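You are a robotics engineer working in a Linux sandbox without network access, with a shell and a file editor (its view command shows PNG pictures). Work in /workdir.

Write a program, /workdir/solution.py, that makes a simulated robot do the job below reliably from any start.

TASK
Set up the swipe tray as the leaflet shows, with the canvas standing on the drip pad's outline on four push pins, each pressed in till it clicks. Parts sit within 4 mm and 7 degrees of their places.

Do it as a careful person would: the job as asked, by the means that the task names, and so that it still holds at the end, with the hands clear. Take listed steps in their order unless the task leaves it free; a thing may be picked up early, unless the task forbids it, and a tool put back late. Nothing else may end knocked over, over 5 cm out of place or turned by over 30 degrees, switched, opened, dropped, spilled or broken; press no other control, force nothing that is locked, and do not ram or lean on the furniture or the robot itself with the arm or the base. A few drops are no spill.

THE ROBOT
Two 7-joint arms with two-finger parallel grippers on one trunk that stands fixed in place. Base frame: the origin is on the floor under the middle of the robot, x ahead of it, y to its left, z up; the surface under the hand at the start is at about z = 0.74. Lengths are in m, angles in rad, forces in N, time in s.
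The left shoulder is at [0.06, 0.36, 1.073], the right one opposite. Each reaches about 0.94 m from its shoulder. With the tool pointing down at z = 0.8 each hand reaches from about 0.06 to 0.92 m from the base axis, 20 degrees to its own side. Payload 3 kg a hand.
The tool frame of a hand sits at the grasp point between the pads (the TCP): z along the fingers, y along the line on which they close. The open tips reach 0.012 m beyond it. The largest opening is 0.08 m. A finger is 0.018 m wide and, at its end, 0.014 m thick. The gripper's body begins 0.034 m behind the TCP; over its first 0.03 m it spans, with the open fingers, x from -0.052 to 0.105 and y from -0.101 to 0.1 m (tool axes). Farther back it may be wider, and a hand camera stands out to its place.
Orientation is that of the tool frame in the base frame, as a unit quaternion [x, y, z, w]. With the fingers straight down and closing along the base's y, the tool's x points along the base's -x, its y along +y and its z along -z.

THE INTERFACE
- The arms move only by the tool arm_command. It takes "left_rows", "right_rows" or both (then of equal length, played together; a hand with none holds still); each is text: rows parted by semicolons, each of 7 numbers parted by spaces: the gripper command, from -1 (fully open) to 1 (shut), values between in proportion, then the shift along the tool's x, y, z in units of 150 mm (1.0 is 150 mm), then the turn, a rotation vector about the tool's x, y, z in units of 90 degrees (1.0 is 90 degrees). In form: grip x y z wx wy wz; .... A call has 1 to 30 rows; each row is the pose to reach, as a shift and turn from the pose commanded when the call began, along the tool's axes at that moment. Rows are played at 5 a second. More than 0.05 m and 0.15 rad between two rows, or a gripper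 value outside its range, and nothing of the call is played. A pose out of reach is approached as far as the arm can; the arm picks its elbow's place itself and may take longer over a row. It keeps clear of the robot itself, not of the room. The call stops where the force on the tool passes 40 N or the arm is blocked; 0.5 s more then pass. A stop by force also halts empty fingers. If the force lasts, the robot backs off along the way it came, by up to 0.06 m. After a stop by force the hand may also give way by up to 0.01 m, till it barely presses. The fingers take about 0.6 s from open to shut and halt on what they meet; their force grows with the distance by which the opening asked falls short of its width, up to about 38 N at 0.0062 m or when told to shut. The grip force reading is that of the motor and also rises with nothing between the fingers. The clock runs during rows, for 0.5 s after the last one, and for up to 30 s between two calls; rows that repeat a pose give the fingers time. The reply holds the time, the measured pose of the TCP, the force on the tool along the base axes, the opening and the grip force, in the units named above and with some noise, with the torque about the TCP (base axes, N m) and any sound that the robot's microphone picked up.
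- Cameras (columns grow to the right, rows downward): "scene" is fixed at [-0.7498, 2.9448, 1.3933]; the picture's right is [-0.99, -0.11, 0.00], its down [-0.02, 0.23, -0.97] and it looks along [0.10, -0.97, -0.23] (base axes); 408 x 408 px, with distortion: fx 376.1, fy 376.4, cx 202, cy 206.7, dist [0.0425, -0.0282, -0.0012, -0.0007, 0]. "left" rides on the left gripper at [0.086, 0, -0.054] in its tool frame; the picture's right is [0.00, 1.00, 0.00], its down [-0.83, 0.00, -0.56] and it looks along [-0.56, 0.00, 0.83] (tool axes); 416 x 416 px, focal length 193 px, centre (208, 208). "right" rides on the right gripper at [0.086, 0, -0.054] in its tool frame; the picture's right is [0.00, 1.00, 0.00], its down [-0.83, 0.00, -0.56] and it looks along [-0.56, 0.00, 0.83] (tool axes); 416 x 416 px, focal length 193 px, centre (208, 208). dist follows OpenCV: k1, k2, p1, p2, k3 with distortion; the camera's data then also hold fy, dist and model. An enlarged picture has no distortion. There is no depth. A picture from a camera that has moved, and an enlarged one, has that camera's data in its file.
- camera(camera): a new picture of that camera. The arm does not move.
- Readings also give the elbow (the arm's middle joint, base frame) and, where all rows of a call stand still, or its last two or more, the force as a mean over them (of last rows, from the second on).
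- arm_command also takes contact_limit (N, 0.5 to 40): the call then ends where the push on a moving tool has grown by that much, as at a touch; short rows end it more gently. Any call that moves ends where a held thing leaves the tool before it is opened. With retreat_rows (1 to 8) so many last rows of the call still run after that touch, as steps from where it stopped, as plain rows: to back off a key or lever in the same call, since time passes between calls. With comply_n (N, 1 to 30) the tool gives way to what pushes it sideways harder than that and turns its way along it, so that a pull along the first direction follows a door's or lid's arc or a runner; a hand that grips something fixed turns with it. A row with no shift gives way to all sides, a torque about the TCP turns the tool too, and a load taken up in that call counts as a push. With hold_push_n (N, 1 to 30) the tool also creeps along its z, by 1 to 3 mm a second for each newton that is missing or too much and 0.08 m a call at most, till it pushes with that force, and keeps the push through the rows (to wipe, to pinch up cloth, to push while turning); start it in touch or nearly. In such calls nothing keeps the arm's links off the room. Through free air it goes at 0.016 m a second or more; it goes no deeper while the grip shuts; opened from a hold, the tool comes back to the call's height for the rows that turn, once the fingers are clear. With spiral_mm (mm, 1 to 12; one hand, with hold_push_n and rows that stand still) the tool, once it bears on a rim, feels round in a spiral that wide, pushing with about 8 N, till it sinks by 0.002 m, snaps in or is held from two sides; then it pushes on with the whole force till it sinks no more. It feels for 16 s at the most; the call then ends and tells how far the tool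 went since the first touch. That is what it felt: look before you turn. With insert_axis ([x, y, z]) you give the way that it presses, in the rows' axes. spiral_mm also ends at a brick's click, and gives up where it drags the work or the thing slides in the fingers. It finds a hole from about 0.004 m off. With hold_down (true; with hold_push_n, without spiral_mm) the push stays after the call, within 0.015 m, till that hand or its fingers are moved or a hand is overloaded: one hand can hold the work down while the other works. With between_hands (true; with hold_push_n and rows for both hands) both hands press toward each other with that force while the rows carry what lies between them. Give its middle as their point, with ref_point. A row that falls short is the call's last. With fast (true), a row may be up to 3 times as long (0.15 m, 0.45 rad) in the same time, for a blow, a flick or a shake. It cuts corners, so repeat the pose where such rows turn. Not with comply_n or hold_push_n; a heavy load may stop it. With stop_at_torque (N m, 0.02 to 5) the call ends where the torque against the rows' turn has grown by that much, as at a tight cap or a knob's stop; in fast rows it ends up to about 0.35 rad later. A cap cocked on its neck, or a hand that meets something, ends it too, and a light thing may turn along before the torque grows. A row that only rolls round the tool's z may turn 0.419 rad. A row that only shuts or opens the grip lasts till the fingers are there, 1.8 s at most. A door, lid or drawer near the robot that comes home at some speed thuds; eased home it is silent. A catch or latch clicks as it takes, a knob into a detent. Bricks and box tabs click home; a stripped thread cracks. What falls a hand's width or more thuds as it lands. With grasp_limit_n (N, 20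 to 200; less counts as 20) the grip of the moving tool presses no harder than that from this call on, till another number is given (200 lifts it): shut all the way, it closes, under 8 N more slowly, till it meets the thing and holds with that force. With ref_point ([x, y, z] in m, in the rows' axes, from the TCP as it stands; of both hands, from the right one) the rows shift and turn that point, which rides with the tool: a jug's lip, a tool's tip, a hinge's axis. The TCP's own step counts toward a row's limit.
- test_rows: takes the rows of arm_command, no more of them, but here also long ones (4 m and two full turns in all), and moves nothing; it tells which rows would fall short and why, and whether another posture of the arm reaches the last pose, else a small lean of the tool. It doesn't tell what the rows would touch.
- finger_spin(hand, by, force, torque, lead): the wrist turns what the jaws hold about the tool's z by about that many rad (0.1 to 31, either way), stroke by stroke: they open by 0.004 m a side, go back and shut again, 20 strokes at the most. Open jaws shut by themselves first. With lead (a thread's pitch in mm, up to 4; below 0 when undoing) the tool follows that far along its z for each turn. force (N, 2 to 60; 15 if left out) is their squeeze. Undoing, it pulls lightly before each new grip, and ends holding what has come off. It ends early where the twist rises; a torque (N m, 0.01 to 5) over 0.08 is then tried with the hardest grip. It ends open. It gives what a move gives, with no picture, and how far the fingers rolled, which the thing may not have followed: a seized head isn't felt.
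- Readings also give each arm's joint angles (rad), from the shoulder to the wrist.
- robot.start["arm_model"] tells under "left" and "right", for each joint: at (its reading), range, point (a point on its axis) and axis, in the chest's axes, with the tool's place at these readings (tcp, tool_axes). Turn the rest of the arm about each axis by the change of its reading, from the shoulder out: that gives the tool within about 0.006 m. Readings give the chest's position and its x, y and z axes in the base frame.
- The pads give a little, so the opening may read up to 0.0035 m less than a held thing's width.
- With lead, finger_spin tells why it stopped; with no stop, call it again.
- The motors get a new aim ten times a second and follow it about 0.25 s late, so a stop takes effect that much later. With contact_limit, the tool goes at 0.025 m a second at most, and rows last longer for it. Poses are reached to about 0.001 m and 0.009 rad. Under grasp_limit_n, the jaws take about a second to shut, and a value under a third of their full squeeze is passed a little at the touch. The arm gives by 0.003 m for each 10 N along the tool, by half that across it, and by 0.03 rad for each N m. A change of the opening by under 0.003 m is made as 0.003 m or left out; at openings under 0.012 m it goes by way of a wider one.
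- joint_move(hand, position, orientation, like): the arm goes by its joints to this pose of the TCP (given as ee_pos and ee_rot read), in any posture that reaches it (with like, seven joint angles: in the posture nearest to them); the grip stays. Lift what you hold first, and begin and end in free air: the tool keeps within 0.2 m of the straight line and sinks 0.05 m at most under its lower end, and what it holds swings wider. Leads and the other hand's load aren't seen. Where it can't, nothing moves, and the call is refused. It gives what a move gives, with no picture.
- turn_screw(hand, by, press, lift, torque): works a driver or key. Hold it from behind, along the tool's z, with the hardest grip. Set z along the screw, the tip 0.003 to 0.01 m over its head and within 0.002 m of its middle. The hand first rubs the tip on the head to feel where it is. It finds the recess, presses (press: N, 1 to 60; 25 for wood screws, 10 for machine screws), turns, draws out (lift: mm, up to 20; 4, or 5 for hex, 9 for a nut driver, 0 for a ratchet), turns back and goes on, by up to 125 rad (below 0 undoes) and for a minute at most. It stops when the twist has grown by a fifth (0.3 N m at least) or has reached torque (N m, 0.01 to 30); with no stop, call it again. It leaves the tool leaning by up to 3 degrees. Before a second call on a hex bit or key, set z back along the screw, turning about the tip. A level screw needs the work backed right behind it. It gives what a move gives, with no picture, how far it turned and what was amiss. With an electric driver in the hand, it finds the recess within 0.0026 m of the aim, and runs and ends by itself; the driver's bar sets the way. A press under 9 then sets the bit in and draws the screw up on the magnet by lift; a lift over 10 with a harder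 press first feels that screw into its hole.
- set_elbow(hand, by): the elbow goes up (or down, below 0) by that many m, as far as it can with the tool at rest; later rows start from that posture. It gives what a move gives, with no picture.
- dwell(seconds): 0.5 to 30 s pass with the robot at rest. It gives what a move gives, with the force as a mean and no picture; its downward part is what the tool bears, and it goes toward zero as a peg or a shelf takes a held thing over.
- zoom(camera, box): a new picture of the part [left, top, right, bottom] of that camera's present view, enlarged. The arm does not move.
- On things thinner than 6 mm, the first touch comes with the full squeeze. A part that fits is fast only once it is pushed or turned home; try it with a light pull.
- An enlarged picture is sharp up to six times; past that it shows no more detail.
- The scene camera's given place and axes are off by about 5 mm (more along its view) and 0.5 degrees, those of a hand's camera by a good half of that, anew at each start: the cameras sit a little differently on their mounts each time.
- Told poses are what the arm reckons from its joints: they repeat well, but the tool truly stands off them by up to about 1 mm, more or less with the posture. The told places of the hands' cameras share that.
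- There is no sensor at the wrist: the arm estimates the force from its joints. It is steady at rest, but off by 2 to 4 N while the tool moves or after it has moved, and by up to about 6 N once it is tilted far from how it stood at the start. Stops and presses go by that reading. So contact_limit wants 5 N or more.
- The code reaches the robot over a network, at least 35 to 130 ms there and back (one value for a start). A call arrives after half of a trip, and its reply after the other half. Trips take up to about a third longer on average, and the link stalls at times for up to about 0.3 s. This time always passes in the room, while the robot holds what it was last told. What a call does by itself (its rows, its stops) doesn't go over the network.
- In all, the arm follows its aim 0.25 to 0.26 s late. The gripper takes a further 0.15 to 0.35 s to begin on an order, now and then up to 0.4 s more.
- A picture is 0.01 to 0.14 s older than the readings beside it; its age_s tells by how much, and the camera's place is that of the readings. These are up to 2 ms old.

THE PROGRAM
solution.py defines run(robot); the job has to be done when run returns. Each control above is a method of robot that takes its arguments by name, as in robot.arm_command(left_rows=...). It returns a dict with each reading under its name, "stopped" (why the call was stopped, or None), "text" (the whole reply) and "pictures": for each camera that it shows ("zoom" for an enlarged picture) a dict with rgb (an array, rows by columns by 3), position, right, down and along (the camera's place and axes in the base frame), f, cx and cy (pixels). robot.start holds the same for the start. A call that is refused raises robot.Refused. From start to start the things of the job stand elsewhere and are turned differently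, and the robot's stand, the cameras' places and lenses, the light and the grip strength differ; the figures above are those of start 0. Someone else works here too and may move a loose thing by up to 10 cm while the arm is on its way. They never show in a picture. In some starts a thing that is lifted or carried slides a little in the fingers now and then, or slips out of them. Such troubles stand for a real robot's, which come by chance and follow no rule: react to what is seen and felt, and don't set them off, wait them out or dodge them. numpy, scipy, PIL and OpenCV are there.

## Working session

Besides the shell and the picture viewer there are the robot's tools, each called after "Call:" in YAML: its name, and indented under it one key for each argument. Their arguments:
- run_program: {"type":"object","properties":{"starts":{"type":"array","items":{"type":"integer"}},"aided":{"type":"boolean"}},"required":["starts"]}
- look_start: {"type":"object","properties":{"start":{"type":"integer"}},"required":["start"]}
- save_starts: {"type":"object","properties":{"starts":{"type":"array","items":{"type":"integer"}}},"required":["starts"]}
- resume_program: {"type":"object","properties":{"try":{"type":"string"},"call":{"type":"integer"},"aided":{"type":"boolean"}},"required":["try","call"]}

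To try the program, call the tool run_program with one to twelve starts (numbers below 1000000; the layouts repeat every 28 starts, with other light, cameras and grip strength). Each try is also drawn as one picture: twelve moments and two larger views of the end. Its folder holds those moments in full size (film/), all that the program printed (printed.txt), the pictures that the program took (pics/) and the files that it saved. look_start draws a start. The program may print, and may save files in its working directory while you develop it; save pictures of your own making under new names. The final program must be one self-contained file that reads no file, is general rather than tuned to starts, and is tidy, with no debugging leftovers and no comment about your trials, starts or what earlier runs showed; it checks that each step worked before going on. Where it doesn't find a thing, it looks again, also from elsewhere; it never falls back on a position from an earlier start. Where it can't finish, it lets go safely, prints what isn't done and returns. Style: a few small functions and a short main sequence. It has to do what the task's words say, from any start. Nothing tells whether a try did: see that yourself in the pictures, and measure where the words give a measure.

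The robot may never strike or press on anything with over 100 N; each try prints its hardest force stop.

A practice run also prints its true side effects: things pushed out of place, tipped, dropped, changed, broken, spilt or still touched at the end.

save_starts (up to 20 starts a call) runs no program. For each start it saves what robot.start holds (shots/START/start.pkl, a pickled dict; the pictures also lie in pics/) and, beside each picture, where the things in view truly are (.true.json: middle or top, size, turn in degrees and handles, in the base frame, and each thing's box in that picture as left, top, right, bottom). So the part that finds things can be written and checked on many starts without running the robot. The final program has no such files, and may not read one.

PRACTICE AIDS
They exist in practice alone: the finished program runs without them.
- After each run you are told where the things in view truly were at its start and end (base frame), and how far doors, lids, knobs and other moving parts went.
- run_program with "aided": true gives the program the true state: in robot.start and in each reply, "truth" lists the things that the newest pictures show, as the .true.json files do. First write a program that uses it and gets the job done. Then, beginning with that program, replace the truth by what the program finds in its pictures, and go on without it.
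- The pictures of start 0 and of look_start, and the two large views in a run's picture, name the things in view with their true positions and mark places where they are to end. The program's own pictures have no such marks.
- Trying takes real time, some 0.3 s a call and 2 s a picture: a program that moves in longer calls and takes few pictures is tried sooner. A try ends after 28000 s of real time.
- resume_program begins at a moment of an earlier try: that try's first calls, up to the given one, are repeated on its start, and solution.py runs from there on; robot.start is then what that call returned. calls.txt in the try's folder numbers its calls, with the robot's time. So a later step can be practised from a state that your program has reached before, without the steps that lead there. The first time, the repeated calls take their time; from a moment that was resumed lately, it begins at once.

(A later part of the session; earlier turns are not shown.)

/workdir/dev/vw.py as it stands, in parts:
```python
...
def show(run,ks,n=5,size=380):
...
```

```bash
cd /workdir && cat dev/p4b_ground.py dev/p5_things.py
```

```text
# ---------------------------------------------------------------- room to move

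@functools.cache
def hand_points(opening):
    fingers, body = hand_blocks(opening)
    return skin_of(fingers, 0.004), skin_of(body, 0.01)


def carried(frames, points):
    return points @ frames[:, :3, :3].transpose(0, 2, 1) + frames[:, None, :3, 3]


def opening_for(width, margin):
    return np.minimum(width + (1.5 * margin + 4) / 1000, 0.08)


class Ground:
    """A map of the height of all things, in cells of 1 mm, widened by several margins (mm)."""
    CORNER, SIZE = np.array([0.0, -1.0]), np.array([1300, 2000])

    def __init__(self, things, table, edge):
        self.table, self.edge, heights = table, edge, np.full(self.SIZE, table, np.float32)
        for thing in things:
            points = apply(thing.frame, thing.model.skin).astype(np.float32)
            np.maximum.at(heights, self.cells(points), points[:, 2])
        self.layers = {}
        for margin in range(1, 17):
            shape = cv2.MORPH_RECT if margin % 2 else cv2.MORPH_CROSS
            heights = cv2.dilate(heights, cv2.getStructuringElement(shape, (3, 3)))
            if margin in (2, 4, 8, 16):
                self.layers[margin] = heights

    def cells(self, points):
        cells = np.clip(((points[..., :2] - self.CORNER) * 1000).astype(int), 0, self.SIZE - 1)
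        return cells[..., 0], cells[..., 1]

    def height(self, points, margin=2):
        return self.layers[margin][self.cells(points)]

    def clears(self, points, margin, above):
        return (points[..., 2] > self.height(points, margin) + above).all(-1)

    def room(self, tools, widths):
        """For each pose of a hand round a thing that wide: the margin left to its fingers, 0 if none."""
        fingers, body = hand_points(0)
        sides = np.sign(fingers[:, 1:2]) / 2
        room = np.zeros(len(tools), int)
        for trying in np.array_split(np.arange(len(tools)), len(tools) // 500 + 1):
            for margin in (2, 4, 8):
                spread = opening_for(widths[trying], margin)[:, None] * tools[trying, :3, 1]
                trying = trying[self.clears(carried(tools[trying], fingers) + sides * spread[:, None], margin, 0.0015)]
                trying = trying[self.clears(carried(tools[trying], body), 2 * margin, margin / 500)]
                room[trying] = margin
        return room


# ---------------------------------------------------------------- the things of the job
# The board's frame has its origin in the middle of the pad's outline, with the wells toward +x.

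TABLE, BOARD_TOP, TRAY_FLOOR, TABLE_EDGE = -12.8, -3.8, -0.8, -150
PAINTS = {"white": (190, 190, 190), "copper": (148, 82, 42), "teal": (18, 85, 108),
          "navy": (21, 30, 58), "umber": (56, 38, 24), "yellow": (190, 167, 10)}
WELLS = {colour: (143.5, 150 - 60 * k) for k, colour in enumerate(PAINTS)}
SLOT, TUBE = (0, 158), (0, -158)
CARD_HOLDER, STYLUS_HOLDER = (190, -265), (188, -361)
SOCKETS = [(168, y) for y in (234, 281, 328, 375)]
HOLES = [(x, y) for x in (-86.5, 86.5) for y in (-61, 61)]

OUTLINE = (rectangle((-81.1, 81.1), (-107.1, 107.1), 0), line_of(dark), 0.0022)
PAD = Model([Block((-90, 90), (-130, 130), (-1, 0))], marks=[OUTLINE])
BOARD = Model(
    [Block((-107, 223), (-410, 410), (TABLE, BOARD_TOP)), Block((-97, 183), (-190, 190), (BOARD_TOP, TRAY_FLOOR)),
     Block((-92, 92), (-130, 130), (TRAY_FLOOR, 0)),
     *[Block((x - 2, x + 2), (-190, 190), (0, 12)) for x in (-95, 181)],
     *[Block((-97, 183), (y - 2, y + 2), (0, 12)) for y in (-188, 188)],
     Block((-40, 40), (152.5, 163.5), (0, 22)), Lathe((0, 10), (45, 10), at=TUBE),
     Block((181, 197), (-292, -238), (BOARD_TOP, 12)), Lathe((BOARD_TOP, 10), (41, 10), at=STYLUS_HOLDER),
     *[Lathe((0, 21.5), (14, 21.5), (14, 24.3), (0, 24.3), at=well) for well in WELLS.values()],
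     *[Lathe((BOARD_TOP, 12.7), (9, 12.7), at=socket) for socket in SOCKETS]],
    marks=[OUTLINE,
           (polyline(mm((-88, 130, 0), (92.5, 130, 0), (92.5, -130, 0), (-88, -130, 0))), edge_of(bluish), 0),
           (rectangle((-107, 223), (-410, 410), BOARD_TOP, 0.016), edge_of(wooden), 0),
           (joined(*[ring(0.0229, 0.013, 16, mm(*well)) for well in WELLS.values()]), line_of(bright), 0.002)])
HOLE = Model([Block((-5, 5), (-5, 5), (-1, 0))], marks=[(ring(0.005, 0, 32), line_of(dark), 0.001)])
LEAFLET = Model([Ridge((-152, 42), (-212, 212), (0, 266))], marks=[
    (polygon(mm((-147, -210, 0), (-147, 210, 0), (0, 210, 265), (0, -210, 265)), 0.016), edge_of(bright), 0)])
LIMITS = Model([Block((-400, 400), (y - 2, y + 2), (699, 700)) for y in (-780, 900)])


class Part(Model):
    """A model of something to be handled.

    It rests on a level floor at its tilts, the handiest first, or stands at its perches on the board, and it is
    to end on one of its seats. Its loose grasps only serve to get it out of a tight place. A sighting that
    scores above sure is taken without looking further."""

    def __init__(self, *looks, tint, tilts, grasps, loose=(), perches=(), seats=(), round=True, squeeze=200, sure=0.55):
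        super().__init__(*looks)
        self.tint, self.tilts, self.round, self.squeeze = tint, tilts, round, squeeze
        self.perches, self.seats, self.sure = perches, seats, sure
        self.attitudes = np.concatenate([self.resting(tilt, 20 if self.radius < 0.04 else 10) for tilt in tilts])
        self.spins = np.array(turned(np.eye(4), range(0, 360, 15) if round else [0]))
        self.grasps, self.widths, self.efforts = map(np.array, zip(*[self.centred(*grasp) for grasp in [*grasps, *loose]]))
        self.firm = np.arange(len(self.grasps)) < len(grasps)

    def resting(self, tilt, step):
        """The part's frames at rest on the origin with that tilt, in every direction."""
        axes = turn(Y, tilt)
        frame = pose(-np.min(self.skin @ axes[2]) * Z, axes)
        return np.array(turned(frame, [0] if self.round and tilt % 180 == 0 else range(0, 360, step)))

    def pitched(self, degrees):
        """The easiest firm grasps that lie at this angle to the part's axis, and their width."""
        chosen = self.firm & (np.abs(self.grasps[:, 2, 2] + np.cos(np.radians(degrees))) < 0.001)
        chosen &= self.efforts == self.efforts[chosen].min()
        return self.grasps[chosen], self.widths[chosen].max()

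    def centred(self, tool, effort):
        """A grasp set midway on what lies between its pads, with the width of that."""
        x, y, z = apply(inverse(tool), self.skin).T
        y = y[(np.abs(x) < 0.009) & (np.abs(y) < 0.04) & (z > -0.008) & (z < 0.011)]
        return tool @ pose((y.min() + y.max()) / 2 * Y), np.ptp(y), effort


class Thing:
    """Something on the table, by its model and its frame."""

    def __init__(self, name, model, frame):
        self.name, self.model, self.frame = name, model, frame

    @property
    def place(self):
        return self.frame[:3, 3]

    @property
    def tilt(self):
        return angle(self.frame[:3, 2], Z)


def grasps_at(points, pitches, backs, rolls=(0,), yaw=0, effort=0):
    """Tool poses on points of a part with their effort: pitched, rolled, and drawn back by some mm."""
    return [(pose(mm(*point), turn(Z, yaw) @ turn(Y, pitch) @ DOWN @ turn(Z, roll)) @ pose(mm(0, 0, -back)),
             effort + (back / 12) ** 2 + (back / 11) ** 6)
            for point, pitch, back, roll in itertools.product(points, pitches, backs, rolls)]


def along_z(*heights):
    return [(0, 0, height) for height in heights]


def spares_point(tool):
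    """Whether the pads of a hand that grips a pin stay off its point."""
    x, y, z = apply(inverse(tool), mm(0, 0, -21.5))
    return abs(x) > 0.012 or abs(y) < 0.011 or z > 0.014


SIDEWAYS = (-120, -105, -90, -75, -60, 60, 75, 90, 105, 120)
PIN_HEAD = ((-11.5, 12.35), (-9.65, 12.35), (-6, 6), (3.5, 6), (7.4, 11.05), (10.35, 11.05), (11.5, 0.2))
PIN = Part([Lathe(*PIN_HEAD), Lathe((-21.5, 0.1), (-18, 1.1), (-11, 1.1))], edge_of(green), tint=green,
           tilts=(43.5, 94, 180), perches=[pose(mm(*socket, 20.5)) for socket in SOCKETS],
           grasps=grasps_at(along_z(8.9), (0, -5, 5, *range(10, 131, 10), *range(-130, 0, 10)), (0, 6.5))
           + grasps_at(along_z(-10.5), range(90, 271, 10), (4, 7.5), effort=0.5),
           loose=[grasp for grasp in grasps_at(along_z(0, -8, 8), SIDEWAYS, (7, 10.3, 14.2, 16.7), range(-75, 91, 15))
                  if spares_point(grasp[0])])
CARD = Part([Rounded((-2, 2), (-32.5, 32.5), (22.5, 34.7), radius=2), Block((-0.6, 0.6), (-35, 35), (-38, 21))],
            edge_of(red), tint=red, tilts=(88,), round=False, seats=turned(pose(mm(*SLOT, 38)), (-90, 90)),
            perches=[pose(mm(*CARD_HOLDER, BOARD_TOP + 38) + mm(0, along, 0)) for along in sorted(range(-66, 67, 6), key=abs)],
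            grasps=grasps_at(along_z(29), (0, *range(-45, 46, 10)), (0,), (0, 180), yaw=90)
            + grasps_at([(0, -20, 29), (0, 20, 29)], (0, *range(-45, 46, 10)), (0,), (0, 180), yaw=90, effort=2)
            + grasps_at(along_z(29), (*range(30, 131, 10), *range(-130, -29, 10)), (5, 8.5, 10, 11, 12.5), (0, 180),
                        effort=5))
STYLUS = Part([Lathe((-65, 1), (-50, 4.35), (47.7, 4.35), (54.2, 1.4), (57, 1.4), (58, 3), (61, 4), (64, 2.6), (65, 0.2))],
              edge_of(purple), tint=purple, tilts=(90,), perches=[pose(mm(*STYLUS_HOLDER, 61.2))],
              seats=[pose(mm(*TUBE, 65))],
              grasps=grasps_at(along_z(35, 15), range(-90, 91, 10), (0, 9.5)),
              loose=grasps_at(along_z(40, 20, 0, -20, -40), SIDEWAYS, (5, 9.5, 10.8)))


def pot_model(paint, well):
    tint = painted(np.float32(paint))

    def cue(inner, middle, outer):
        return np.maximum(0.6 * (tint(inner) - tint(outer)), any_edge(inner, middle, outer))

    return Part([Lathe((-22.5, 17.7), (18, 23.2), (18.1, 25), (22.4, 25), (22.5, 22.2))], cue,
                tint=tint, tilts=(0, 80, 180), squeeze=20, sure=0.78,
                seats=[pose(mm(*well, TRAY_FLOOR + 22.5))], grasps=grasps_at(along_z(20), range(0, 360, 10), (0, 5)),
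                loose=grasps_at(along_z(0), range(0, 360, 20), (5, 11, 16)) + grasps_at(along_z(20, -15), SIDEWAYS, (11, 16))
                + grasps_at(along_z(0), (-100, -90, -80, 80, 90, 100), (5, 13, 20), (90,)))


POTS = {f"{colour} pot": pot_model(paint, WELLS[colour]) for colour, paint in PAINTS.items()}
TRAY_PARTS = {**POTS, "card": CARD, "stylus": STYLUS}


@functools.cache
def canvas_model(pinned):
    """The canvas with pins in these holes. Its z axis points out of its back, its x axis along its length."""
    pins = [Lathe(*np.add(PIN_HEAD, (20, 0)), at=hole) for hole in pinned]
    solids = [Block((-101.5, 101.5), (-76, 76), (-8.5, 8.5)), *pins]
    walls = [*[Block((-101.5, 101.5), ys, (-8.5, 8.5)) for ys in ((-76, -50), (50, 76))],
             *[Block(xs, (-76, 76), (-8.5, 8.5)) for xs in ((-101.5, -75.5), (75.5, 101.5))],
             Block((-101.5, 101.5), (-76, 76), (-8.5, -6.5)), *pins]
    marks = [(rectangle((-96.5, 96.5), (-71, 71), 8.5), edge_of(wooden), 0),
             (rectangle((-75.5, 75.5), (-50, 50), 8.5, 0.004), edge_of(bluish), 0),
             *[(ring(0.005, 0.0085, 12, mm(*hole)), line_of(dark), 0.001) for hole in HOLES if hole not in pinned]]
    grasps = grasps_at(grid((-88.5, 88.5), (0, -20, 20), (0,)), (0,), (8,), (0, 180), yaw=90, effort=0.3)
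    grasps += grasps_at(grid((0, -40, 40), (-63, 63), (0,)), (0,), (8,), (0, 180))
    part = Part(solids, any_edge, marks, walls, tint=lambda rgb: 1 - np.abs(wooden(rgb)), round=False, grasps=grasps,
                tilts=(0, 180) if len(pinned) == len(HOLES) else (0,), sure=0.35)
    part.widths += 0.004
    return part


def fingertips():
    """The edges of the two open finger pads that the hand's own camera sees."""
    edges = [((8.8, 41.5, 10.25), (8.8, 47.5, 10.25), Z), ((8.8, 49.4, -3), (8.8, 49.4, 8), Y),
             ((-8.8, 41.5, -4.8), (-8.8, 46.5, -4.8), -Z), ((-8.8, 40.1, -3.5), (-8.8, 40.1, 0.5), -Y)]
    lines = [(np.linspace(mm(*start), mm(*end), 6) * mirror, np.tile(np.cross(out * mirror, X), (6, 1)))
             for start, end, out in edges for mirror in ([1, 1, 1], [1, -1, 1])]
    return Model([Block((-9, 9), (-50, 50), (-5, 10))], marks=[(joined(*lines), edge_of(dark), 0)])


FINGERTIPS = fingertips()


def solve_mount(pad, views, tool, fingers):
    """The true place of a camera on its mount, the pad's frame and the misfit, from views of the pad and the fingers."""
    mount = np.eye(4)
    for reach in mm(12, 8, 5, 3, 2, 1.5):
        found = []
        for view in views + [fingers]:
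            view.frame = view.told @ mount
            if view is fingers:
                points, normals, offsets, weights = observe(FINGERTIPS, tool, view, min(reach, 0.008))
                moves, weights = np.zeros((len(points), 6)), 400 * weights
            else:
                points, normals, offsets, weights = observe(PAD, pad, view, reach)
                moves = levers(points, normals, pad)
            turns = levers(points, normals, view.frame) @ np.kron(np.eye(2), view.frame[:3, :3])
            found.append((np.c_[-turns, moves], offsets, weights))
        rows, offsets, weights = joined(*found)
        change = robust_solve(rows, offsets, weights, max(reach, 0.003), np.r_[FREE, LEVEL])
        mount, pad = mount @ twist(change[:6]), nudged(pad, change[6:])
    return mount, pad, np.sqrt(np.average((offsets - rows @ change) ** 2, weights=weights + 1e-9))
```

```bash
cd /workdir && cat dev/p6_scene.py; cat dev/st.py dev/vw.py dev/ed.py /tmp/h2.py
```

```text
# ---------------------------------------------------------------- finding things

STANDPOINTS = ((0, 5), (-60, 25), (50, 25), (-20, 35), (-100, 20))
ZONES = [(75, -300), (75, 0), (75, 300)]
FAR_ZONES = [(75, -600), (75, 600)]


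class Scene:
    """The two arms and what is known of the table: the board, the leaflets, loose parts and parts that are set."""

    def __init__(self, robot):
        self.arms = self.left, self.right = Arm(robot, "left"), Arm(robot, "right")
        self.board = Thing("board", BOARD, pose((0.48, 0, 0.753)))
        self.leaflets, self.loose, self.set = [], [], []
        self.pinned, self.unclicked = (), []
        self.empty, self.spurned, self.awkward = [], [], []
        self.lost_at = {}
        self.focus, self.touched = None, False
        self.clutter = 0.27

    def missing(self):
        """The name, model and number of the parts that are still to be found."""
        parts = [("canvas", canvas_model(self.pinned), 1), ("pin", PIN, len(HOLES) - len(self.pinned)),
                 *[(name, model, 1) for name, model in TRAY_PARTS.items()]]
        return [(name, model, count - len(self.named(name))) for name, model, count in parts
                if count > len(self.named(name))]

    def lose(self, thing):
        """Take a part off the map, and note where to look for it first."""
        for things in (self.loose, self.set):
            if thing in things and not self.holder(thing):
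                things.remove(thing)
                self.lost_at[thing.name] = thing.place

    def zone_for(self, name):
        """The zone of the table in which a missing part most likely is."""
        if name not in self.lost_at:
            return ZONES[0] if name in TRAY_PARTS else ZONES[2]
        x, y, _ = 1000 * apply(inverse(self.board.frame), self.lost_at[name])
        return 75 if x > -50 else -50, 150 * round(y / 150)

    def named(self, name):
        return [thing for thing in self.loose + self.set if thing.name == name]

    def find(self, name):
        if not self.named(name):
            raise Trouble(f"the {name} is not to be found")
        return self.named(name)[0]

    def feet(self):
        """The places of the pins that sit in the canvas."""
        return [apply(canvas.frame, mm(*hole, 20)) for canvas in self.named("canvas") for hole in self.pinned]

    def finish(self, thing):
        if thing in self.loose:
            self.loose.remove(thing)
            self.set.append(thing)

    def at(self, x, y, z=0):
        return apply(self.board.frame, mm(x, y, z))

    def move_board(self, frame):
        for thing in self.standing():
            if apply(thing.frame, thing.model.hull)[:, 2].min() > self.at(0, 0, TABLE + 5)[2]:
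                thing.frame = frame @ inverse(self.board.frame) @ thing.frame
        self.board.frame = frame

    def holder(self, thing):
        return next((arm for arm in self.arms if arm.held is thing), None)

    def standing(self):
        return [thing for thing in self.loose + self.set if not self.holder(thing)]

    def floor(self, things=(), clutter=0):
        limits = Thing("limits", LIMITS, self.board.frame)
        edge, _, table = self.at(TABLE_EDGE, 0, TABLE)
        return Ground([self.board, limits, *self.leaflets, *things], table + clutter, edge)

    def ground(self):
        """The map of all things, raised to the clutter's height while they are not known."""
        return self.floor(self.standing(), self.clutter)

    def around(self, thing):
        """The map of all things but one."""
        return self.floor([other for other in self.standing() if other is not thing])

    def arms_for(self, thing):
        """Both arms, the nearer one first."""
        return self.arms if apply(inverse(self.board.frame), thing.place)[1] > -0.12 else self.arms[::-1]

    def other(self, arm):
        return self.right if arm is self.left else self.left

    def park(self, arm):
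        """Put an arm out of the way, where its camera has the board in view."""
        goals = [arm.aimed(self.at(30, 0, 60), 0.65, -arm.sign * yaw, 52) for yaw in (70, 60, 80)]
        if all(apart(arm.tool, goal, 0.06, 9) for goal in goals):
            arm.go(goals, self.ground(), np.arange(3))

    def use(self, arm):
        """Make way for an arm; gives the ground for it to move over."""
        self.park(self.other(arm))
        return self.ground()

    def watch(self, arm, point, radius):
        """A picture of a place near an arm, taken by the other one."""
        view = self.other(arm).zoom(point, radius)
        view.trust = 3
        view.hide_hand(arm.tool, arm.width)
        view.hide(apply(arm.tool, hand_blocks(0)[1][-1].surface(0.03)))
        view.hide(arm.links(arm.posture[None])[0])
        return view

    def mask(self, view, spared=()):
        """Hide in a view the things whose place is known."""
        for thing in self.leaflets + self.loose + self.set:
            if thing not in spared:
                view.hide(apply(thing.frame, thing.model.hull))
        return view


def glance(scene, arm, point, radius, distance, standpoint):
    """A picture of a place from a standpoint (yaw, lean), or from the nearest that the arm can take."""
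    arm = scene.other(arm) if arm.held and arm.held.name == "canvas" else arm
    offers = grid((0, -20, 20, -45, 45), (0, 12)) + standpoint
    goals = [arm.aimed(point, distance, arm.sign * yaw, lean) for yaw, lean in offers]
    arm.go(goals, scene.use(arm), np.abs(offers - standpoint).sum(1) / 10)
    return arm.zoom(point, radius)


def seek_board(old, view):
    """The board's frame in a view, however far it has been moved, and its agreement.

    A coarse search gives the heading; a fine one then tells each well from its neighbours."""
    starts = search(BOARD, turned(old, range(-15, 16, 3)), cube(8, 20, 0), [view], 0.006)[:4]
    coarse = best_of(slide(BOARD, start, view, (8, 5, 3)) for start in [old] + starts)
    start, = search(BOARD, [pose(old[:3, 3], coarse[0][:3, :3])], cube(3, 53, 0), [view], 0.0025)
    best = best_of([coarse, slide(BOARD, start, view, (4, 3))])
    note('board', *best, coarse[1], best[0][:3, 3] - old[:3, 3], views=[view], model=BOARD)
    return best


def spot_board(scene):
    """The board's rough frame, from far."""
    for standpoint in STANDPOINTS:
        view = scene.mask(glance(scene, scene.left, scene.at(50, 0), 0.35, 0.5, standpoint))
        frame, agreement = seek_board(scene.board.frame, view)
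        if agreement > 0.45:
            return frame
    raise Trouble("the swipe board is not to be seen")


def follow_board(scene):
    """Measure the board's place anew; what lies on it has gone along."""
    scene.move_board(spot_board(scene))
    views = [scene.mask(glance(scene, arm, scene.at(50, 0), 0.2, 0.36, (-45, 25))) for arm in scene.arms]
    frame, agreement = fit(BOARD, scene.board.frame, views, (5, 3, 2, 1.5), FLAT)
    note('board anew', frame, agreement, frame[:3, 3] - scene.board.place, views=views, model=BOARD)
    scene.move_board(frame)


def oversee(scene, arm):
    """Have the parked arm check that the board is in its place; None if it is not seen there.

    Otherwise gives its view, set right by the board, of what the other arm holds, if that is large enough to tell."""
    board, wide = scene.board.frame, scene.mask(scene.watch(arm, scene.at(50, 0), 0.33))
    frame, agreement = seek_board(board, wide)
    if agreement < 0.4 or apart(frame, board, 0.005, 1):
        return None
    if arm.held.model.radius < 0.04:
        return []
    view = scene.watch(arm, arm.held.place, arm.held.model.radius + 0.012)
    view.frame = board @ inverse(fit(BOARD, frame, [wide], (3, 2.5, 2, 1.5))[0]) @ view.frame
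    return [view]


def find_leaflets(scene):
    """Put the leaflets that stand behind the board on the map."""
    for standpoint in ((0, 35), (-20, 35), (15, 40)):
        view = glance(scene, scene.left, scene.at(380, 200, 80), 1, 0.56, standpoint)
        frames = [turned(pose(scene.at(x, y, TABLE)), range(-20, 21, 2)) for x, y in ((430, 0), (580, 480))]
        fits = [best_of(slide(LEAFLET, start, view, (12, 8, 6))
                        for start in search(LEAFLET, options, cube(8, 18, 0), [view], 0.008)) for options in frames]
        for frame, agreement in fits: note('leaflet', frame, agreement, views=[view], model=LEAFLET)
        scene.leaflets = [Thing("leaflet", LEAFLET, frame) for frame, agreement in fits if agreement > 0.5]
        if fits[0][1] > 0.6:
            scene.clutter = min(scene.clutter, 0.13)
            return
    raise Trouble("the leaflet is not to be seen")


def calibrate(scene, arm):
    """Find how an arm's camera sits on its mount; gives the frame in which it then sees the pad."""
    for yaw in (0, 20, -20):
        views = [glance(scene, arm, scene.board.place, 0.15, distance, (yaw + by, lean))
                 for distance, by, lean in ((0.36, 0, 0), (0.3, -70, 38), (0.3, 50, 33))]
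        arm.go([pose(scene.at(0, 0, 160), turn(Y, 40) @ DOWN)], scene.floor())
        fingers = arm.zoom(arm.tool[:3, 3], 0.06)
        fingers.free[:] = 1
        mount, pad, misfit = solve_mount(scene.board.frame, views, arm.tool, fingers)
        note('cal', untwist(mount), pad, misfit * 1000, views=views + [fingers], model=PAD)
        if misfit < 0.0012:
            white = np.nanmedian([view.colours(apply(pad, cube(20, 3, 0))) for view in views], (0, 1))
            arm.mount, arm.balance = mount, arm.balance * white.mean() / white
            return pad
    raise Trouble(f"the {arm.side} camera could not be set by the pad")


def sightings(scene, model, views, centre):
    """The frames at which a model seems to rest in the views of a zone, with their scores."""
    slack = max(0.003, model.radius / 14)
    spots = centre + cube(1200 * slack, int(0.22 / slack), 0)
    spots[:, 2] = scene.floor([thing for thing in scene.standing() if thing.name == "canvas"]).height(spots)
    middle = np.mean(model.attitudes[:, 2, 3]) * Z
    tints = np.sort(np.nan_to_num([model.tint(view.colours(spots + middle, 1.5)) for view in views]), 0)[-2:]
    x, y, z = apply(inverse(scene.board.frame), spots).T
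    keep = (tints[0] > 0.2) & (z < (0.042 if model.radius < 0.1 else 0.01))
    weights = np.sqrt(tints.mean(0)[keep]) * np.where((np.abs(y) < 0.19) & (x > 0.1) & (x < 0.18), 0.7, 1)[keep]
    spots = spots[keep]
    tiles = np.round((spots - centre)[:, :2] / (36 * slack)) @ [1, 100]
    found = []
    for tile, attitude in itertools.product(np.unique(tiles), model.attitudes):
        places = spots[tiles == tile]
        table = scores(model, shifted(attitude, places.mean(0)), places - places.mean(0), views, slack)
        table *= weights[tiles == tile]
        found += [(shifted(attitude, places[k]), table[k]) for k in np.argsort(-table)[:30]]
    for frame in [scene.board.frame @ home for home in (*model.perches, *model.seats)]:
        tint = np.nan_to_num([model.tint(view.colours(frame[:3, 3] + cube(4, 1), 1)) for view in views]).max(1)
        weight = np.sqrt(max(np.sort(tint)[-2], 0))
        found.append((frame, weight * (scores(model, frame, cube(1.5, 1), views, slack).max() + 0.05)))
    return found


def odd_sightings(scene, model, views, place):
    """The frames at which a part that was lost at a place seems to lean on other things, with their scores."""
    spots = cube(5, 20, 6) + np.r_[place[:2], scene.at(0, 0, 30)[2]]
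    tints = np.nan_to_num(np.fmin.reduce([model.tint(view.colours(spots, 1.5)) for view in views]))
    tints = ndimage.gaussian_filter(tints.reshape(41, 41, 13), model.radius / 0.02).ravel()
    spots = spots[np.argsort(-tints * np.exp(-np.sum((spots - place)[:, :2] ** 2, 1) / 0.1 ** 2))[:600]]
    frames = [pose(spots[0], axes) for axes in Rotation.random(200 if model.round else 900, 0).as_matrix()]
    frames = [fit(model, frame, views, (8, 6, 4, 3))[0] for frame in search(model, frames, spots - spots[0], views, 0.005)[:12]]
    return [(frame, scores(model, frame, cube(1.5, 1), views, 0.003).max()) for frame in frames]


def near(frame, places):
    return sum(np.linalg.norm(frame[:3, 3] - place) < 0.02 for place in places)


def distinct(scene, model, found, known):
    """The best sighting of each place that no known part takes, the best first; places that have disappointed count less."""
    taken = [thing.place for thing in known] + scene.feet() * (model is PIN)
    found = [(frame, score * 0.8 ** near(frame, scene.empty)) for frame, score in found if not near(frame, taken)]
    peaks = []
    for frame, score in sorted(found, key=lambda entry: -entry[1]):
        if score > 0.2 and all(np.linalg.norm(frame[:3, 3] - other[:3, 3]) > 1.05 * model.radius for other, _ in peaks):
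            peaks.append((frame, score))
    return peaks


def zone_views(scene, zone, standpoints):
    """Pictures of a zone of the table, from those of the standpoints that an arm can take."""
    arm, views = scene.right if zone[1] < 0 else scene.left, []
    for standpoint in standpoints:
        with contextlib.suppress(OutOfReach):
            views.append(scene.mask(glance(scene, arm, scene.at(*zone), 0.3, 0.46, standpoint), scene.named("canvas")))
    note('survey', zone, scene.board.frame, views=views)
    return views


def borne_out(scene, thing):
    with contextlib.suppress(Trouble):
        return bool(inspect(scene, thing))


def seek(scene, name, model, count, pictures):
    """Look for so many parts of a kind, from their likeliest zone outward. Doubtful sightings get a close look."""
    likely, found, things = scene.zone_for(name), [], []
    looks = [(zone, STANDPOINTS[:3]) for zone in sorted({likely, *ZONES}, key=lambda zone: math.dist(zone, likely))]
    looks += [(likely, STANDPOINTS[2:]), *[(zone, STANDPOINTS[:3]) for zone in FAR_ZONES]]
    for number, (zone, standpoints) in enumerate(looks):
        if len(pictures(zone, standpoints)) > 1:
            found += sightings(scene, model, pictures(zone, standpoints), scene.at(*zone))
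        if number == 1 and name in scene.lost_at and name != "canvas" and len(pictures(*looks[0])) > 1:
            found += odd_sightings(scene, model, pictures(*looks[0]), scene.lost_at[name])
        least = model.sure * (0.85 - 0.05 * number if number > 1 else 1)
        for frame, score in distinct(scene, model, found, things)[:count - len(things) + 3]:
            thing = Thing(name, model, frame)
            if score > least: note('found', name, number, frame, score)
            if score > model.sure or score > least and borne_out(scene, thing):
                things.append(thing)
            if len(things) == count:
                return things
    return things


def survey(scene):
    """Find the missing parts; the canvas first, as others may lie on it."""
    pictures, things = functools.cache(functools.partial(zone_views, scene)), []
    for name, model, count in scene.missing():
        (scene.loose if name == "canvas" else things).extend(seek(scene, name, model, count, pictures))
    scene.loose += things
    scene.clutter = 0
"""saved states offline"""
from dev.vw import *
import dev.vw as W
_src=open('/workdir/dev/dbg.py').read(); exec(_src[_src.index('def load_state'):],vars(W))
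def state(run,call=None,step=None):
    d=glob.glob(f'/workdir/runs/{run}*')[0]
    if step: call=[int(l.split()[0][1:]) for l in open(d+'/log.txt') if 'STEP '+step in l][0]
    return W.load_state(None,pickle.load(open(d+'/s%04d.pkl'%call,'rb')))
def why(ground,tools,widths):
    fingers,body=hand_points(0); sides=np.sign(fingers[:,1:2])/2
    leans,c=leaning(tools); ok=np.isfinite(c)&(leans<70); tools,widths=tools[ok],widths[ok]
    spread=opening_for(widths,2)[:,None]*tools[:,:3,1]
    f=ground.clears(carried(tools,fingers)+sides*spread[:,None],2,0.0015); b=ground.clears(carried(tools,body),4,0.004)
    return len(tools),int(f.sum()),int(b.sum()),int((f&b).sum())
import sys,glob,json,pickle,os,time
for _f in sorted(glob.glob('/workdir/dev/p[0-9]*.py')): exec(compile(open(_f).read(),_f,'exec'))
np.set_printoptions(precision=4,suppress=True,linewidth=200)
def mk(d):
    v=View.__new__(View); v.trust=10; v.screen=None; v.__dict__.update(d); v.rgb=v.rgb.astype(np.float32); v.blurred={}; v.free=d.get('free',np.ones(v.rgb.shape[:2],np.uint8)); return v
def load(path,mount=np.eye(4)):
    c=json.load(open(path[:-4]+'.json')); c['rgb']=cv2.imread(path)[:,:,::-1].copy(); return View(c,mount)
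def rect(v,O,ex,ey,xr,yr,res,grid=0.01):
    xs=np.arange(xr[0],xr[1],res); ys=np.arange(yr[0],yr[1],res)
    P=np.array(O)+xs[None,:,None]*np.array(ex)+ys[:,None,None]*np.array(ey)
    uv=v.pixels(P).astype(np.float32)
    im=cv2.remap(np.ascontiguousarray(v.rgb[:,:,::-1]).astype(np.uint8),uv[...,0],uv[...,1],cv2.INTER_CUBIC)
    if grid:
        o=im.copy()
        for k in range(int(np.ceil(xr[0]/grid)),int(np.floor(xr[1]/grid))+1):
            x=int(round((k*grid-xr[0])/res)); cv2.line(o,(x,0),(x,len(ys)),(0,0,255) if k%5==0 else (255,255,0),1); cv2.putText(im,'%g'%round(k*grid*1000),(x+1,10),0,0.3,(255,0,255))
        for k in range(int(np.ceil(yr[0]/grid)),int(np.floor(yr[1]/grid))+1):
            y=int(round((k*grid-yr[0])/res)); cv2.line(o,(0,y),(len(xs),y),(0,0,255) if k%5==0 else (255,255,0),1); cv2.putText(im,'%g'%round(k*grid*1000),(0,y-1),0,0.3,(255,0,255))
        im=cv2.addWeighted(im,0.8,o,0.2,0)
    return im
def bgr(v): return np.ascontiguousarray(v.rgb[:,:,::-1]).astype(np.uint8)
def dots(im,uv,col=(0,0,255),k=1):
    for u,v in np.asarray(uv).reshape(-1,2):
        u,v=int(round((u+.5)*k-.5)),int(round((v+.5)*k-.5))
        if 0<=u<im.shape[1] and 0<=v<im.shape[0]: im[v,u]=col
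    return im
def sheet(ims,n=4,path='/tmp/a.png',size=None,flip=False):
    ims=[i[::-1,::-1] if flip else i for i in ims]
    if size: ims=[cv2.resize(i,(size,size),interpolation=cv2.INTER_AREA) for i in ims]
    h=max(i.shape[0] for i in ims); w=max(i.shape[1] for i in ims)
    ims=[np.pad(i,((0,h-i.shape[0]),(0,w-i.shape[1]),(0,0))) for i in ims]
    while len(ims)%n: ims.append(ims[0]*0)
    cv2.imwrite(path,np.vstack([np.hstack(ims[i:i+n]) for i in range(0,len(ims),n)]))

def draw(v,model,frame,im=None,col=(0,0,255),k=1):
    im=cv2.resize(bgr(v),None,fx=k,fy=k) if im is None else im
    for i,(p,n,c,w) in enumerate(model.edges(frame,v,True)): dots(im,v.pixels(p),col if i==0 else (255,0,255),k)
    return im
def big(v,m,f,k=2,half=None,fine=True):
    im=cv2.resize(bgr(v),None,fx=k,fy=k,interpolation=cv2.INTER_CUBIC)
    for i,(pp,n,cu,w) in enumerate(m.edges(f,v,fine)):
        for u in np.clip((v.pixels(pp)+.5)*k-.5,-9999,9999): cv2.circle(im,tuple(np.round(u).astype(int).tolist()),1,(0,0,255) if i==0 else (255,0,255),-1 if k>2 else 1)
    if half:
        c=np.clip((v.pixels(f[:3,3])*k).astype(int),half,int(416*k)-half); im=im[c[1]-half:c[1]+half,c[0]-half:c[0]+half]
    return im
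def note(*a,**k): pass
def stored(run,k):
    d=pickle.load(open(glob.glob(f'/workdir/runs/{run}*')[0]+'/v%03d.pkl'%k,'rb')); d['views']=[mk(v) for v in d['views']]; m=d['model']; d['model']=canvas_model(m) if isinstance(m,tuple) else canvas_model(tuple(HOLES)) if m is None and 'canvas' in d['args'] else {**globals(),**POTS}.get(m) if m and m[0]!='_' else None; return d
def show(run,ks,n=5,size=380):
    ims=[]
    for k in ks:
        d=stored(run,k)
        for v in d['views']:
            im=(big(v,d['model'],d['frame'],2) if d['model'] else cv2.resize(bgr(v),None,fx=2,fy=2))
            im=im[::-1,::-1].copy(); cv2.putText(im,'%d %s'%(k,d['args'][0]),(8,40),0,1.3,(0,255,255),3); ims.append(im)
    sheet(ims,n,size=size)
def sub(path, a, b, new):
    path='/workdir/dev/'+path; s=open(path).read(); i=s.index(a); j=s.index(b,i) if b else len(s); open(path,'w').write(s[:i]+new+s[j:])
def rep(path, a, new):
    path='/workdir/dev/'+path; s=open(path).read(); assert a in s, a; open(path,'w').write(s.replace(a,new))
import sys; sys.path.insert(0,'/workdir')
from dev.st import *
import re
cases=[]
for r in sorted(glob.glob('runs/02[4-9]*')+glob.glob('runs/03*')):
    for l in open(r+'/log.txt'):
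        m=re.match(r'c\d+ in hand (.*?) \[.*?\] (\S+) (\S+) \[.*#(\d+)$',l.strip())
        if m and float(m.group(2))<0.5 and m.group(1) not in('canvas',) and 'ERR' in l: cases.append((r[5:],int(m.group(4)),m.group(1)))
CAM=pose(mm(86,0,-54),np.column_stack([[0,1,0],[-.829,0,-.559],[-.559,0,.829]]))
def err(d,name,f):
    key=name.replace(' pot',' paint pot'); c=[t for t in d['truth'][0] if key in t['name'] and 'holder' not in t['name']]
    if not c: return None
    mid=apply(f,[0,0,-0.005*(name=='pin')]); t=min(c,key=lambda t:np.linalg.norm(np.array(t['centre'])-mid))
    return '%4.1f/%3.0f'%(np.linalg.norm(mid-t['centre'])*1000,angle(f[:3,2],Z)-t.get('tilt',0))
for run,k,name in cases[int(sys.argv[1])::2]:
    d=stored(run,k); m=d['model']; v=d['views']; new,old=d['frames']
    if m is None: m=POTS[name]
    tool=v[0].told@inverse(CAM); pivot=tool[:3,3]
    f0,a0=best_of([fit(m,old,v,FINE,STIFF),fit(m,old,v,COARSE+FINE,STIFF/8)])
    if a0>=0.5: continue
    out=[]
    for sh in (cube(3,3), mm(*grid(range(-21,22,3),(-3,0,3),range(-12,19,3)))@tool[:3,:3].T):
        fits=[(f0,a0+0.12)]; t0=time.time()
        for roll in (0,-8,8):
            spins=np.r_[grid((roll,),(0,-4,4,*range(-48,49,8)),(0,)),grid((roll,),(0,),range(-40,41,8))]
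            swung=[tool@twist(np.r_[0,0,0,np.radians(s)])@inverse(tool)@old for s in spins]
            fits.append(locate(m,swung,sh,v,STIFF/30))
        f,a=best_of(fits); out+=[err(d,name,f),round(float(a),2),'%.0fs'%(time.time()-t0)]
    print(run,k,name,'%.2f'%a0,'old',err(d,name,old),out,flush=True)
```

```bash
cd /workdir && grep -n "stylus\|TROUBLE\|SLIP\|SNAG" runs/035_start111/log.txt | cut -c1-260 | head -80
```

```text
25:c52 found stylus 0 [664.6 -446.5 814.3 | tilt 0.0 dir 130.7 yaw -0.1] 0.6256 
68:c128 TROUBLE something has been moved confirm:1476 < pick:1605 < advance:1764 < install:1775 < pin_canvas:1851 < persist:2152 
290:c540 SNAG umber pot [607.2 -265.6 821.4 | tilt 179.7 dir -144.3 yaw -55.5] [-0.5, 1.0, -1.6] 
308:c570 SLIP yellow pot [557.9 -268.9 820.0 | tilt 18.7 dir -7.3 yaw 67.7] [564.3 -272.5 842.7 | tilt 141.6 dir 89.5 yaw -126.2] 
309:c570 TROUBLE the yellow pot has slipped out read:607 < play:624 < carry:778 < deliver:1683 < lay_off:1743 < advance:1765 < install:1775 < put_in:1988 < persist:2152 
352:c655 STEP put_in stylus 0 209.8 
353:c660 inspect stylus [664.8 -446.1 814.4 | tilt 1.6 dir -136.3 yaw -0.1] 0.6774 [-0.1, 0.6, 0.2] [0.68] ERR [0.8, -0.1, 0.4] [0.9, -0.6, 0.3] tilt 1/1.6/0.0 #125
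354:c660 plan stylus 0 right 2.203 
356:c666 gripped right stylus [664.2 -447.0 849.6 | tilt 178.5 dir 52.6 yaw -74.9] [-0.2 -0.1 35.2 | tilt 179.7 dir 124.9 yaw -74.9] 0.0087 0.0092 2 
360:c672 in hand stylus [0.5 -0.8 36.4 | tilt 170.4 dir 173.1 yaw -75.1] 0.608 0.608 [0.7, -0.7, 1.2] 9.48 0.0062 ERR [-2.2, 3.4, 27.7] [-3.1, 3.7, 28.9] tilt 10/9.6/0.3 #128
363:c676 in hand stylus [3.1 -0.2 37.5 | tilt 163.2 dir -179.5 yaw 180.0] 0.6941 0.6941 [2.5, 0.6, 1.1] 7.291 0.0062 ERR [-2.8, 4.6, 25.7] [-3.9, 6.7, 27.2] tilt 7/7.3/0.2 #130
366:c680 in hand stylus [6.4 -0.1 36.9 | tilt 156.7 dir -175.0 yaw 179.8] 0.5988 0.5988 [3.3, 0.1, -0.5] 6.696 0.0062 ERR [-3.2, 4.1, 25.4] [-6.1, 5.8, 25.9] tilt 6/6.5/0.2 #132
369:c684 in hand stylus [10.1 -0.3 35.8 | tilt 151.6 dir -179.7 yaw 179.9] 0.537 0.537 [3.7, -0.2, -1.2] 5.474 0.0062 ERR [-3.0, 2.2, 25.5] [-6.5, 3.9, 25.8] tilt 6/5.7/0.3 #134
372:c688 in hand stylus [14.4 -0.4 35.3 | tilt 144.9 dir -178.7 yaw 179.9] 0.5736 0.5736 [4.3, -0.1, -0.5] 6.746 0.0064 ERR [-2.9, 2.1, 23.4] [-6.8, 3.0, 25.1] tilt 6/6.6/0.2 #136
373:c688 TROUBLE the stylus does not keep still deliver:1696 < lay_off:1743 < advance:1765 < install:1775 < put_in:1988 < persist:2152 
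376:c691 SNAG stylus [531.0 -296.7 875.5 | tilt 149.9 dir 156.0 yaw -21.8] [0.1, -0.3, 4.1] 
379:c696 in hand stylus [14.3 -0.3 35.4 | tilt 145.6 dir -178.8 yaw -180.0] 0.6205 0.6205 [-0.1, 0.1, 0.1] 0.7284 0.0062 ERR [1.1, -1.2, 23.5] [1.3, -1.2, 23.6] tilt 3/0.9/0.2 #138
395:c723 TROUBLE the right hand was held up reach:793 < carry:776 < deliver:1683 < lay_off:1743 < free_hands:2003 < regroup:2023 < persist:2149 
401:c737 TROUBLE the right hand was held up reach:793 < carry:776 < deliver:1683 < lay_off:1743 < free_hands:2003 < regroup:2023 < persist:2149 
404:c743 in hand stylus [9.1 20.7 51.9 | tilt 139.4 dir -138.4 yaw -142.4] 0.1505 0.7453 [-5.2, 21.0, 16.6] 24.96 0.0062 ERR [0.7, 7.1, 10.4] [25.3, 12.1, 21.1] tilt 25/25.3/0.5 #144
409:c754 SLIP stylus [497.8 -157.4 854.5 | tilt 44.3 dir -11.5 yaw 38.0] [519.7 -173.3 904.2 | tilt 174.5 dir 123.0 yaw -145.5] 
410:c754 TROUBLE the stylus has slipped out read:607 < play:624 < carry:778 < deliver:1683 < lay_off:1743 < free_hands:2003 < regroup:2023 < persist:2149 
414:c773 found stylus 0 [518.9 -147.5 796.4 | tilt 90.0 dir -150.0 yaw -150.0] 0.831 
415:c773 STEP put_in stylus 4 236.2 
416:c777 inspect stylus [508.1 -150.6 801.6 | tilt 83.3 dir 30.2 yaw 26.2] 0.6756 [-10.8, -3.2, 5.2] [] ERR [-0.9, 0.4, 2.6] [9.9, 3.5, -2.6] tilt 90/83.3/90.0 #150
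417:c777 plan stylus 0 left 4.952 
418:c777 plan stylus 0 right 4.945 
420:c783 gripped left stylus [543.8 -129.5 812.4 | tilt 136.6 dir -149.9 yaw -149.6] [22.7 -0.3 36.3 | tilt 140.1 dir -179.9 yaw -179.8] 0.0087 0.0081 4 
423:c788 in hand stylus [20.8 0.8 38.3 | tilt 134.5 dir -179.5 yaw -179.8] 0.6821 0.6821 [-1.9, 1.1, 1.9] 5.586 0.0081 ERR [-0.8, 0.5, 1.0] [-3.1, 2.3, 1.2] tilt 6/5.5/0.1 #153
426:c792 in hand stylus [20.8 0.6 38.3 | tilt 134.0 dir -179.6 yaw 180.0] 0.653 0.653 [0.0, -0.2, 0.1] 0.471 0.0081 ERR [0.3, 0.4, 0.6] [0.4, 0.5, 0.6] tilt 0/0.3/0.2 #155
429:c802 inspect stylus [478.0 -245.1 818.2 | tilt 2.7 dir -42.0 yaw -0.1] 0.5631 [1.3, -1.1, -0.4] [0.56] ERR [-0.0, -0.1, 0.2] [-1.3, 1.0, 0.5] tilt 2/2.7/0.1 #156
437:c807 TROUBLE the canvas cannot be pushed to its place nudge:1960 < stand_canvas:1979 < persist:2152 
445:c827 TROUBLE the canvas cannot be pushed to its place nudge:1960 < stand_canvas:1979 < persist:2152 
453:c847 TROUBLE the canvas cannot be pushed to its place nudge:1960 < stand_canvas:1979 < persist:2152 
461:c867 TROUBLE the canvas cannot be pushed to its place nudge:1960 < stand_canvas:1979 < persist:2152 
469:c887 TROUBLE the canvas cannot be pushed to its place nudge:1960 < stand_canvas:1979 < persist:2152 
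477:c907 TROUBLE the canvas cannot be pushed to its place nudge:1960 < stand_canvas:1979 < persist:2152 
485:c927 TROUBLE the canvas cannot be pushed to its place nudge:1960 < stand_canvas:1979 < persist:2152 
493:c947 TROUBLE the canvas cannot be pushed to its place nudge:1960 < stand_canvas:1979 < persist:2152 
```

```bash
cd /workdir && sed -n 352,412p runs/035_start111/log.txt | cut -c1-220; python3 - <<'E'
from dev.st import *
show('035_start111',[128,130,138],n=3,size=480)
E
```

```text
c655 STEP put_in stylus 0 209.8 
c660 inspect stylus [664.8 -446.1 814.4 | tilt 1.6 dir -136.3 yaw -0.1] 0.6774 [-0.1, 0.6, 0.2] [0.68] ERR [0.8, -0.1, 0.4] [0.9, -0.6, 0.3] tilt 1/1.6/0.0 #125
c660 plan stylus 0 right 2.203 
c664 confirm [664.5 -446.1 814.4 | tilt 1.6 dir -136.2 yaw 0.1] 0.4044 [-0.3, -0.0, -0.0] #126
c666 gripped right stylus [664.2 -447.0 849.6 | tilt 178.5 dir 52.6 yaw -74.9] [-0.2 -0.1 35.2 | tilt 179.7 dir 124.9 yaw -74.9] 0.0087 0.0092 2 
c667 lifted [-0.2, 1.5, -2.5] -0.8 
c667 carry 17 0 [908.7, 853.3, 912.8] 
c670 board [477.1 -86.8 753.1 | tilt 0.0 dir -10.2 yaw -0.3] 0.8051 0.8051 [-0.3, -1.4, -0.0] #127
c672 in hand stylus [0.5 -0.8 36.4 | tilt 170.4 dir 173.1 yaw -75.1] 0.608 0.608 [0.7, -0.7, 1.2] 9.48 0.0062 ERR [-2.2, 3.4, 27.7] [-3.1, 3.7, 28.9] tilt 10/9.6/0.3 #128
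c672 carry 5 0 [913.5, 854.0, 913.5] 
c674 board [477.1 -86.9 753.1 | tilt 0.0 dir -11.9 yaw -0.3] 0.8121 0.8121 [-0.3, -1.5, -0.0] #129
c676 in hand stylus [3.1 -0.2 37.5 | tilt 163.2 dir -179.5 yaw 180.0] 0.6941 0.6941 [2.5, 0.6, 1.1] 7.291 0.0062 ERR [-2.8, 4.6, 25.7] [-3.9, 6.7, 27.2] tilt 7/7.3/0.2 #130
c676 carry 5 0 [914.7, 854.8, 914.3] 
c678 board [477.0 -86.7 753.1 | tilt 0.0 dir -23.6 yaw -0.2] 0.8108 0.8108 [-0.4, -1.3, -0.0] #131
c680 in hand stylus [6.4 -0.1 36.9 | tilt 156.7 dir -175.0 yaw 179.8] 0.5988 0.5988 [3.3, 0.1, -0.5] 6.696 0.0062 ERR [-3.2, 4.1, 25.4] [-6.1, 5.8, 25.9] tilt 6/6.5/0.2 #132
c680 carry 6 0 [914.5, 854.5, 914.0] 
c682 board [477.1 -86.9 753.1 | tilt 0.0 dir -14.9 yaw -0.3] 0.8251 0.8251 [-0.3, -1.5, -0.0] #133
c684 in hand stylus [10.1 -0.3 35.8 | tilt 151.6 dir -179.7 yaw 179.9] 0.537 0.537 [3.7, -0.2, -1.2] 5.474 0.0062 ERR [-3.0, 2.2, 25.5] [-6.5, 3.9, 25.8] tilt 6/5.7/0.3 #134
c684 carry 6 0 [914.2, 854.3, 913.8] 
c686 board [477.2 -86.8 753.1 | tilt 0.0 dir -16.6 yaw -0.3] 0.8347 0.8347 [-0.2, -1.5, -0.0] #135
c688 in hand stylus [14.4 -0.4 35.3 | tilt 144.9 dir -178.7 yaw 179.9] 0.5736 0.5736 [4.3, -0.1, -0.5] 6.746 0.0064 ERR [-2.9, 2.1, 23.4] [-6.8, 3.0, 25.1] tilt 6/6.6/0.2 #136
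c688 TROUBLE the stylus does not keep still deliver:1696 < lay_off:1743 < advance:1765 < install:1775 < put_in:1988 < persist:2152 
c690 carry 17 0 [915.1, 851.4, 910.7] 
c691     arm_command ['stopped in row 4 (right hand): the force on the tool changed by as muc'] 
c691 SNAG stylus [531.0 -296.7 875.5 | tilt 149.9 dir 156.0 yaw -21.8] [0.1, -0.3, 4.1] 
c691 carry 13 0.015 [881.3, 851.4, 925.7] 
c694 board [477.1 -86.9 753.1 | tilt 0.0 dir -8.9 yaw -0.2] 0.8457 0.8457 [-0.3, -1.5, -0.0] #137
c696 in hand stylus [14.3 -0.3 35.4 | tilt 145.6 dir -178.8 yaw -180.0] 0.6205 0.6205 [-0.1, 0.1, 0.1] 0.7284 0.0062 ERR [1.1, -1.2, 23.5] [1.3, -1.2, 23.6] tilt 3/0.9/0.2 #138
c697     arm_command ['stopped in row 1 (right hand): the force on the tool changed by as muc'] 
c697 over [664.9 -446.6 814.3 | tilt 0.0 dir 14.1 yaw 134.9] [671.4 -453.6 919.8 | tilt 145.3 dir 134.3 yaw -44.6] 8 
c699     arm_command ['stopped in row 1 (right hand): the force on the tool changed by as muc'] 
c699 down [0.0, 0.0, 0.0] [-0.7, 0.2, 68.5] [-0.5, 0.2, 0.5] 
c702     arm_command ['stopped in row 2 (right hand): the force on the tool changed by as muc'] 
c702 down [2.5, 0.0, 0.0] [3.0, -0.1, 23.4] [-0.6, 0.5, 0.5] 
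c705     arm_command ['stopped in row 1 (right hand): the force on the tool changed by as muc'] 
c705 down [-2.5, 0.0, 0.0] [-2.2, -0.1, 23.6] [1.4, 0.5, 1.6] 
c708     arm_command ['stopped in row 1 (right hand): the force on the tool changed by as muc'] 
c708 down [0.0, 2.5, 0.0] [0.1, 2.1, 23.9] [-0.3, -0.6, 0.7] 
c711     arm_command ['stopped in row 1 (right hand): the force on the tool changed by as muc'] 
c711 down [0.0, -2.5, 0.0] [0.3, -2.7, 23.6] [0.1, 0.2, -0.2] 
c716 board [477.2 -85.9 753.1 | tilt 0.0 dir 12.3 yaw -0.8] 0.9677 0.9677 [-0.2, -0.5, -0.0] #139
c721 board anew [477.6 -85.2 753.1 | tilt 0.0 dir -1.6 yaw -0.1] 0.918 [0.4, 0.7, -0.0] #140
c721 carry 23 0 [901.7, 851.5, 910.8] 
c723 TROUBLE the right hand was held up reach:793 < carry:776 < deliver:1683 < lay_off:1743 < free_hands:2003 < regroup:2023 < persist:2149 
c725 carry 22 0 [902.3, 851.5, 910.8] 
c726     arm_command ['stopped in row 1 (right hand): the force on the tool passed its limit '] 
c730 board [477.4 -86.4 753.1 | tilt 0.0 dir -0.7 yaw -0.1] 0.9803 0.9803 [-0.2, -1.2, -0.0] #141
c735 board anew [477.4 -86.0 753.1 | tilt 0.0 dir -15.9 yaw -0.1] 0.9419 [0.1, 0.4, -0.0] #142
c735 carry 23 0 [901.8, 851.5, 910.8] 
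c737 TROUBLE the right hand was held up reach:793 < carry:776 < deliver:1683 < lay_off:1743 < free_hands:2003 < regroup:2023 < persist:2149 
c739 carry 22 0 [901.9, 851.5, 910.8] 
c741 board [476.7 -87.6 753.1 | tilt 0.0 dir -30.3 yaw -0.2] 0.9357 0.9357 [-0.7, -1.6, -0.0] #143
c743 in hand stylus [9.1 20.7 51.9 | tilt 139.4 dir -138.4 yaw -142.4] 0.1505 0.7453 [-5.2, 21.0, 16.6] 24.96 0.0062 ERR [0.7, 7.1, 10.4] [25.3, 12.1, 21.1] tilt 25/25.3/0.5 #144
c747 board [477.2 -86.6 753.1 | tilt 0.0 dir -14.7 yaw -0.1] 0.9767 0.9767 [-0.2, -0.6, -0.0] #145
c752 board anew [477.3 -86.0 753.1 | tilt 0.0 dir -24.5 yaw -0.1] 0.939 [0.1, 0.5, -0.0] #146
c752 carry 28 0 [912.8, 774.0, 788.5] 
c754     arm_command ['stopped in row 4 (right hand): the held thing left the tool; the comma'] 
c754 SLIP stylus [497.8 -157.4 854.5 | tilt 44.3 dir -11.5 yaw 38.0] [519.7 -173.3 904.2 | tilt 174.5 dir 123.0 yaw -145.5] 
c754 TROUBLE the stylus has slipped out read:607 < play:624 < carry:778 < deliver:1683 < lay_off:1743 < free_hands:2003 < regroup:2023 < persist:2149 
c761 board [477.5 -86.7 753.1 | tilt 0.0 dir -22.6 yaw -0.1] 0.954 0.954 [0.2, -0.7, -0.0] #147
c766 board anew [477.3 -86.0 753.1 | tilt 0.0 dir -30.2 yaw -0.1] 0.9359 [-0.2, 0.7, -0.0] #148
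```

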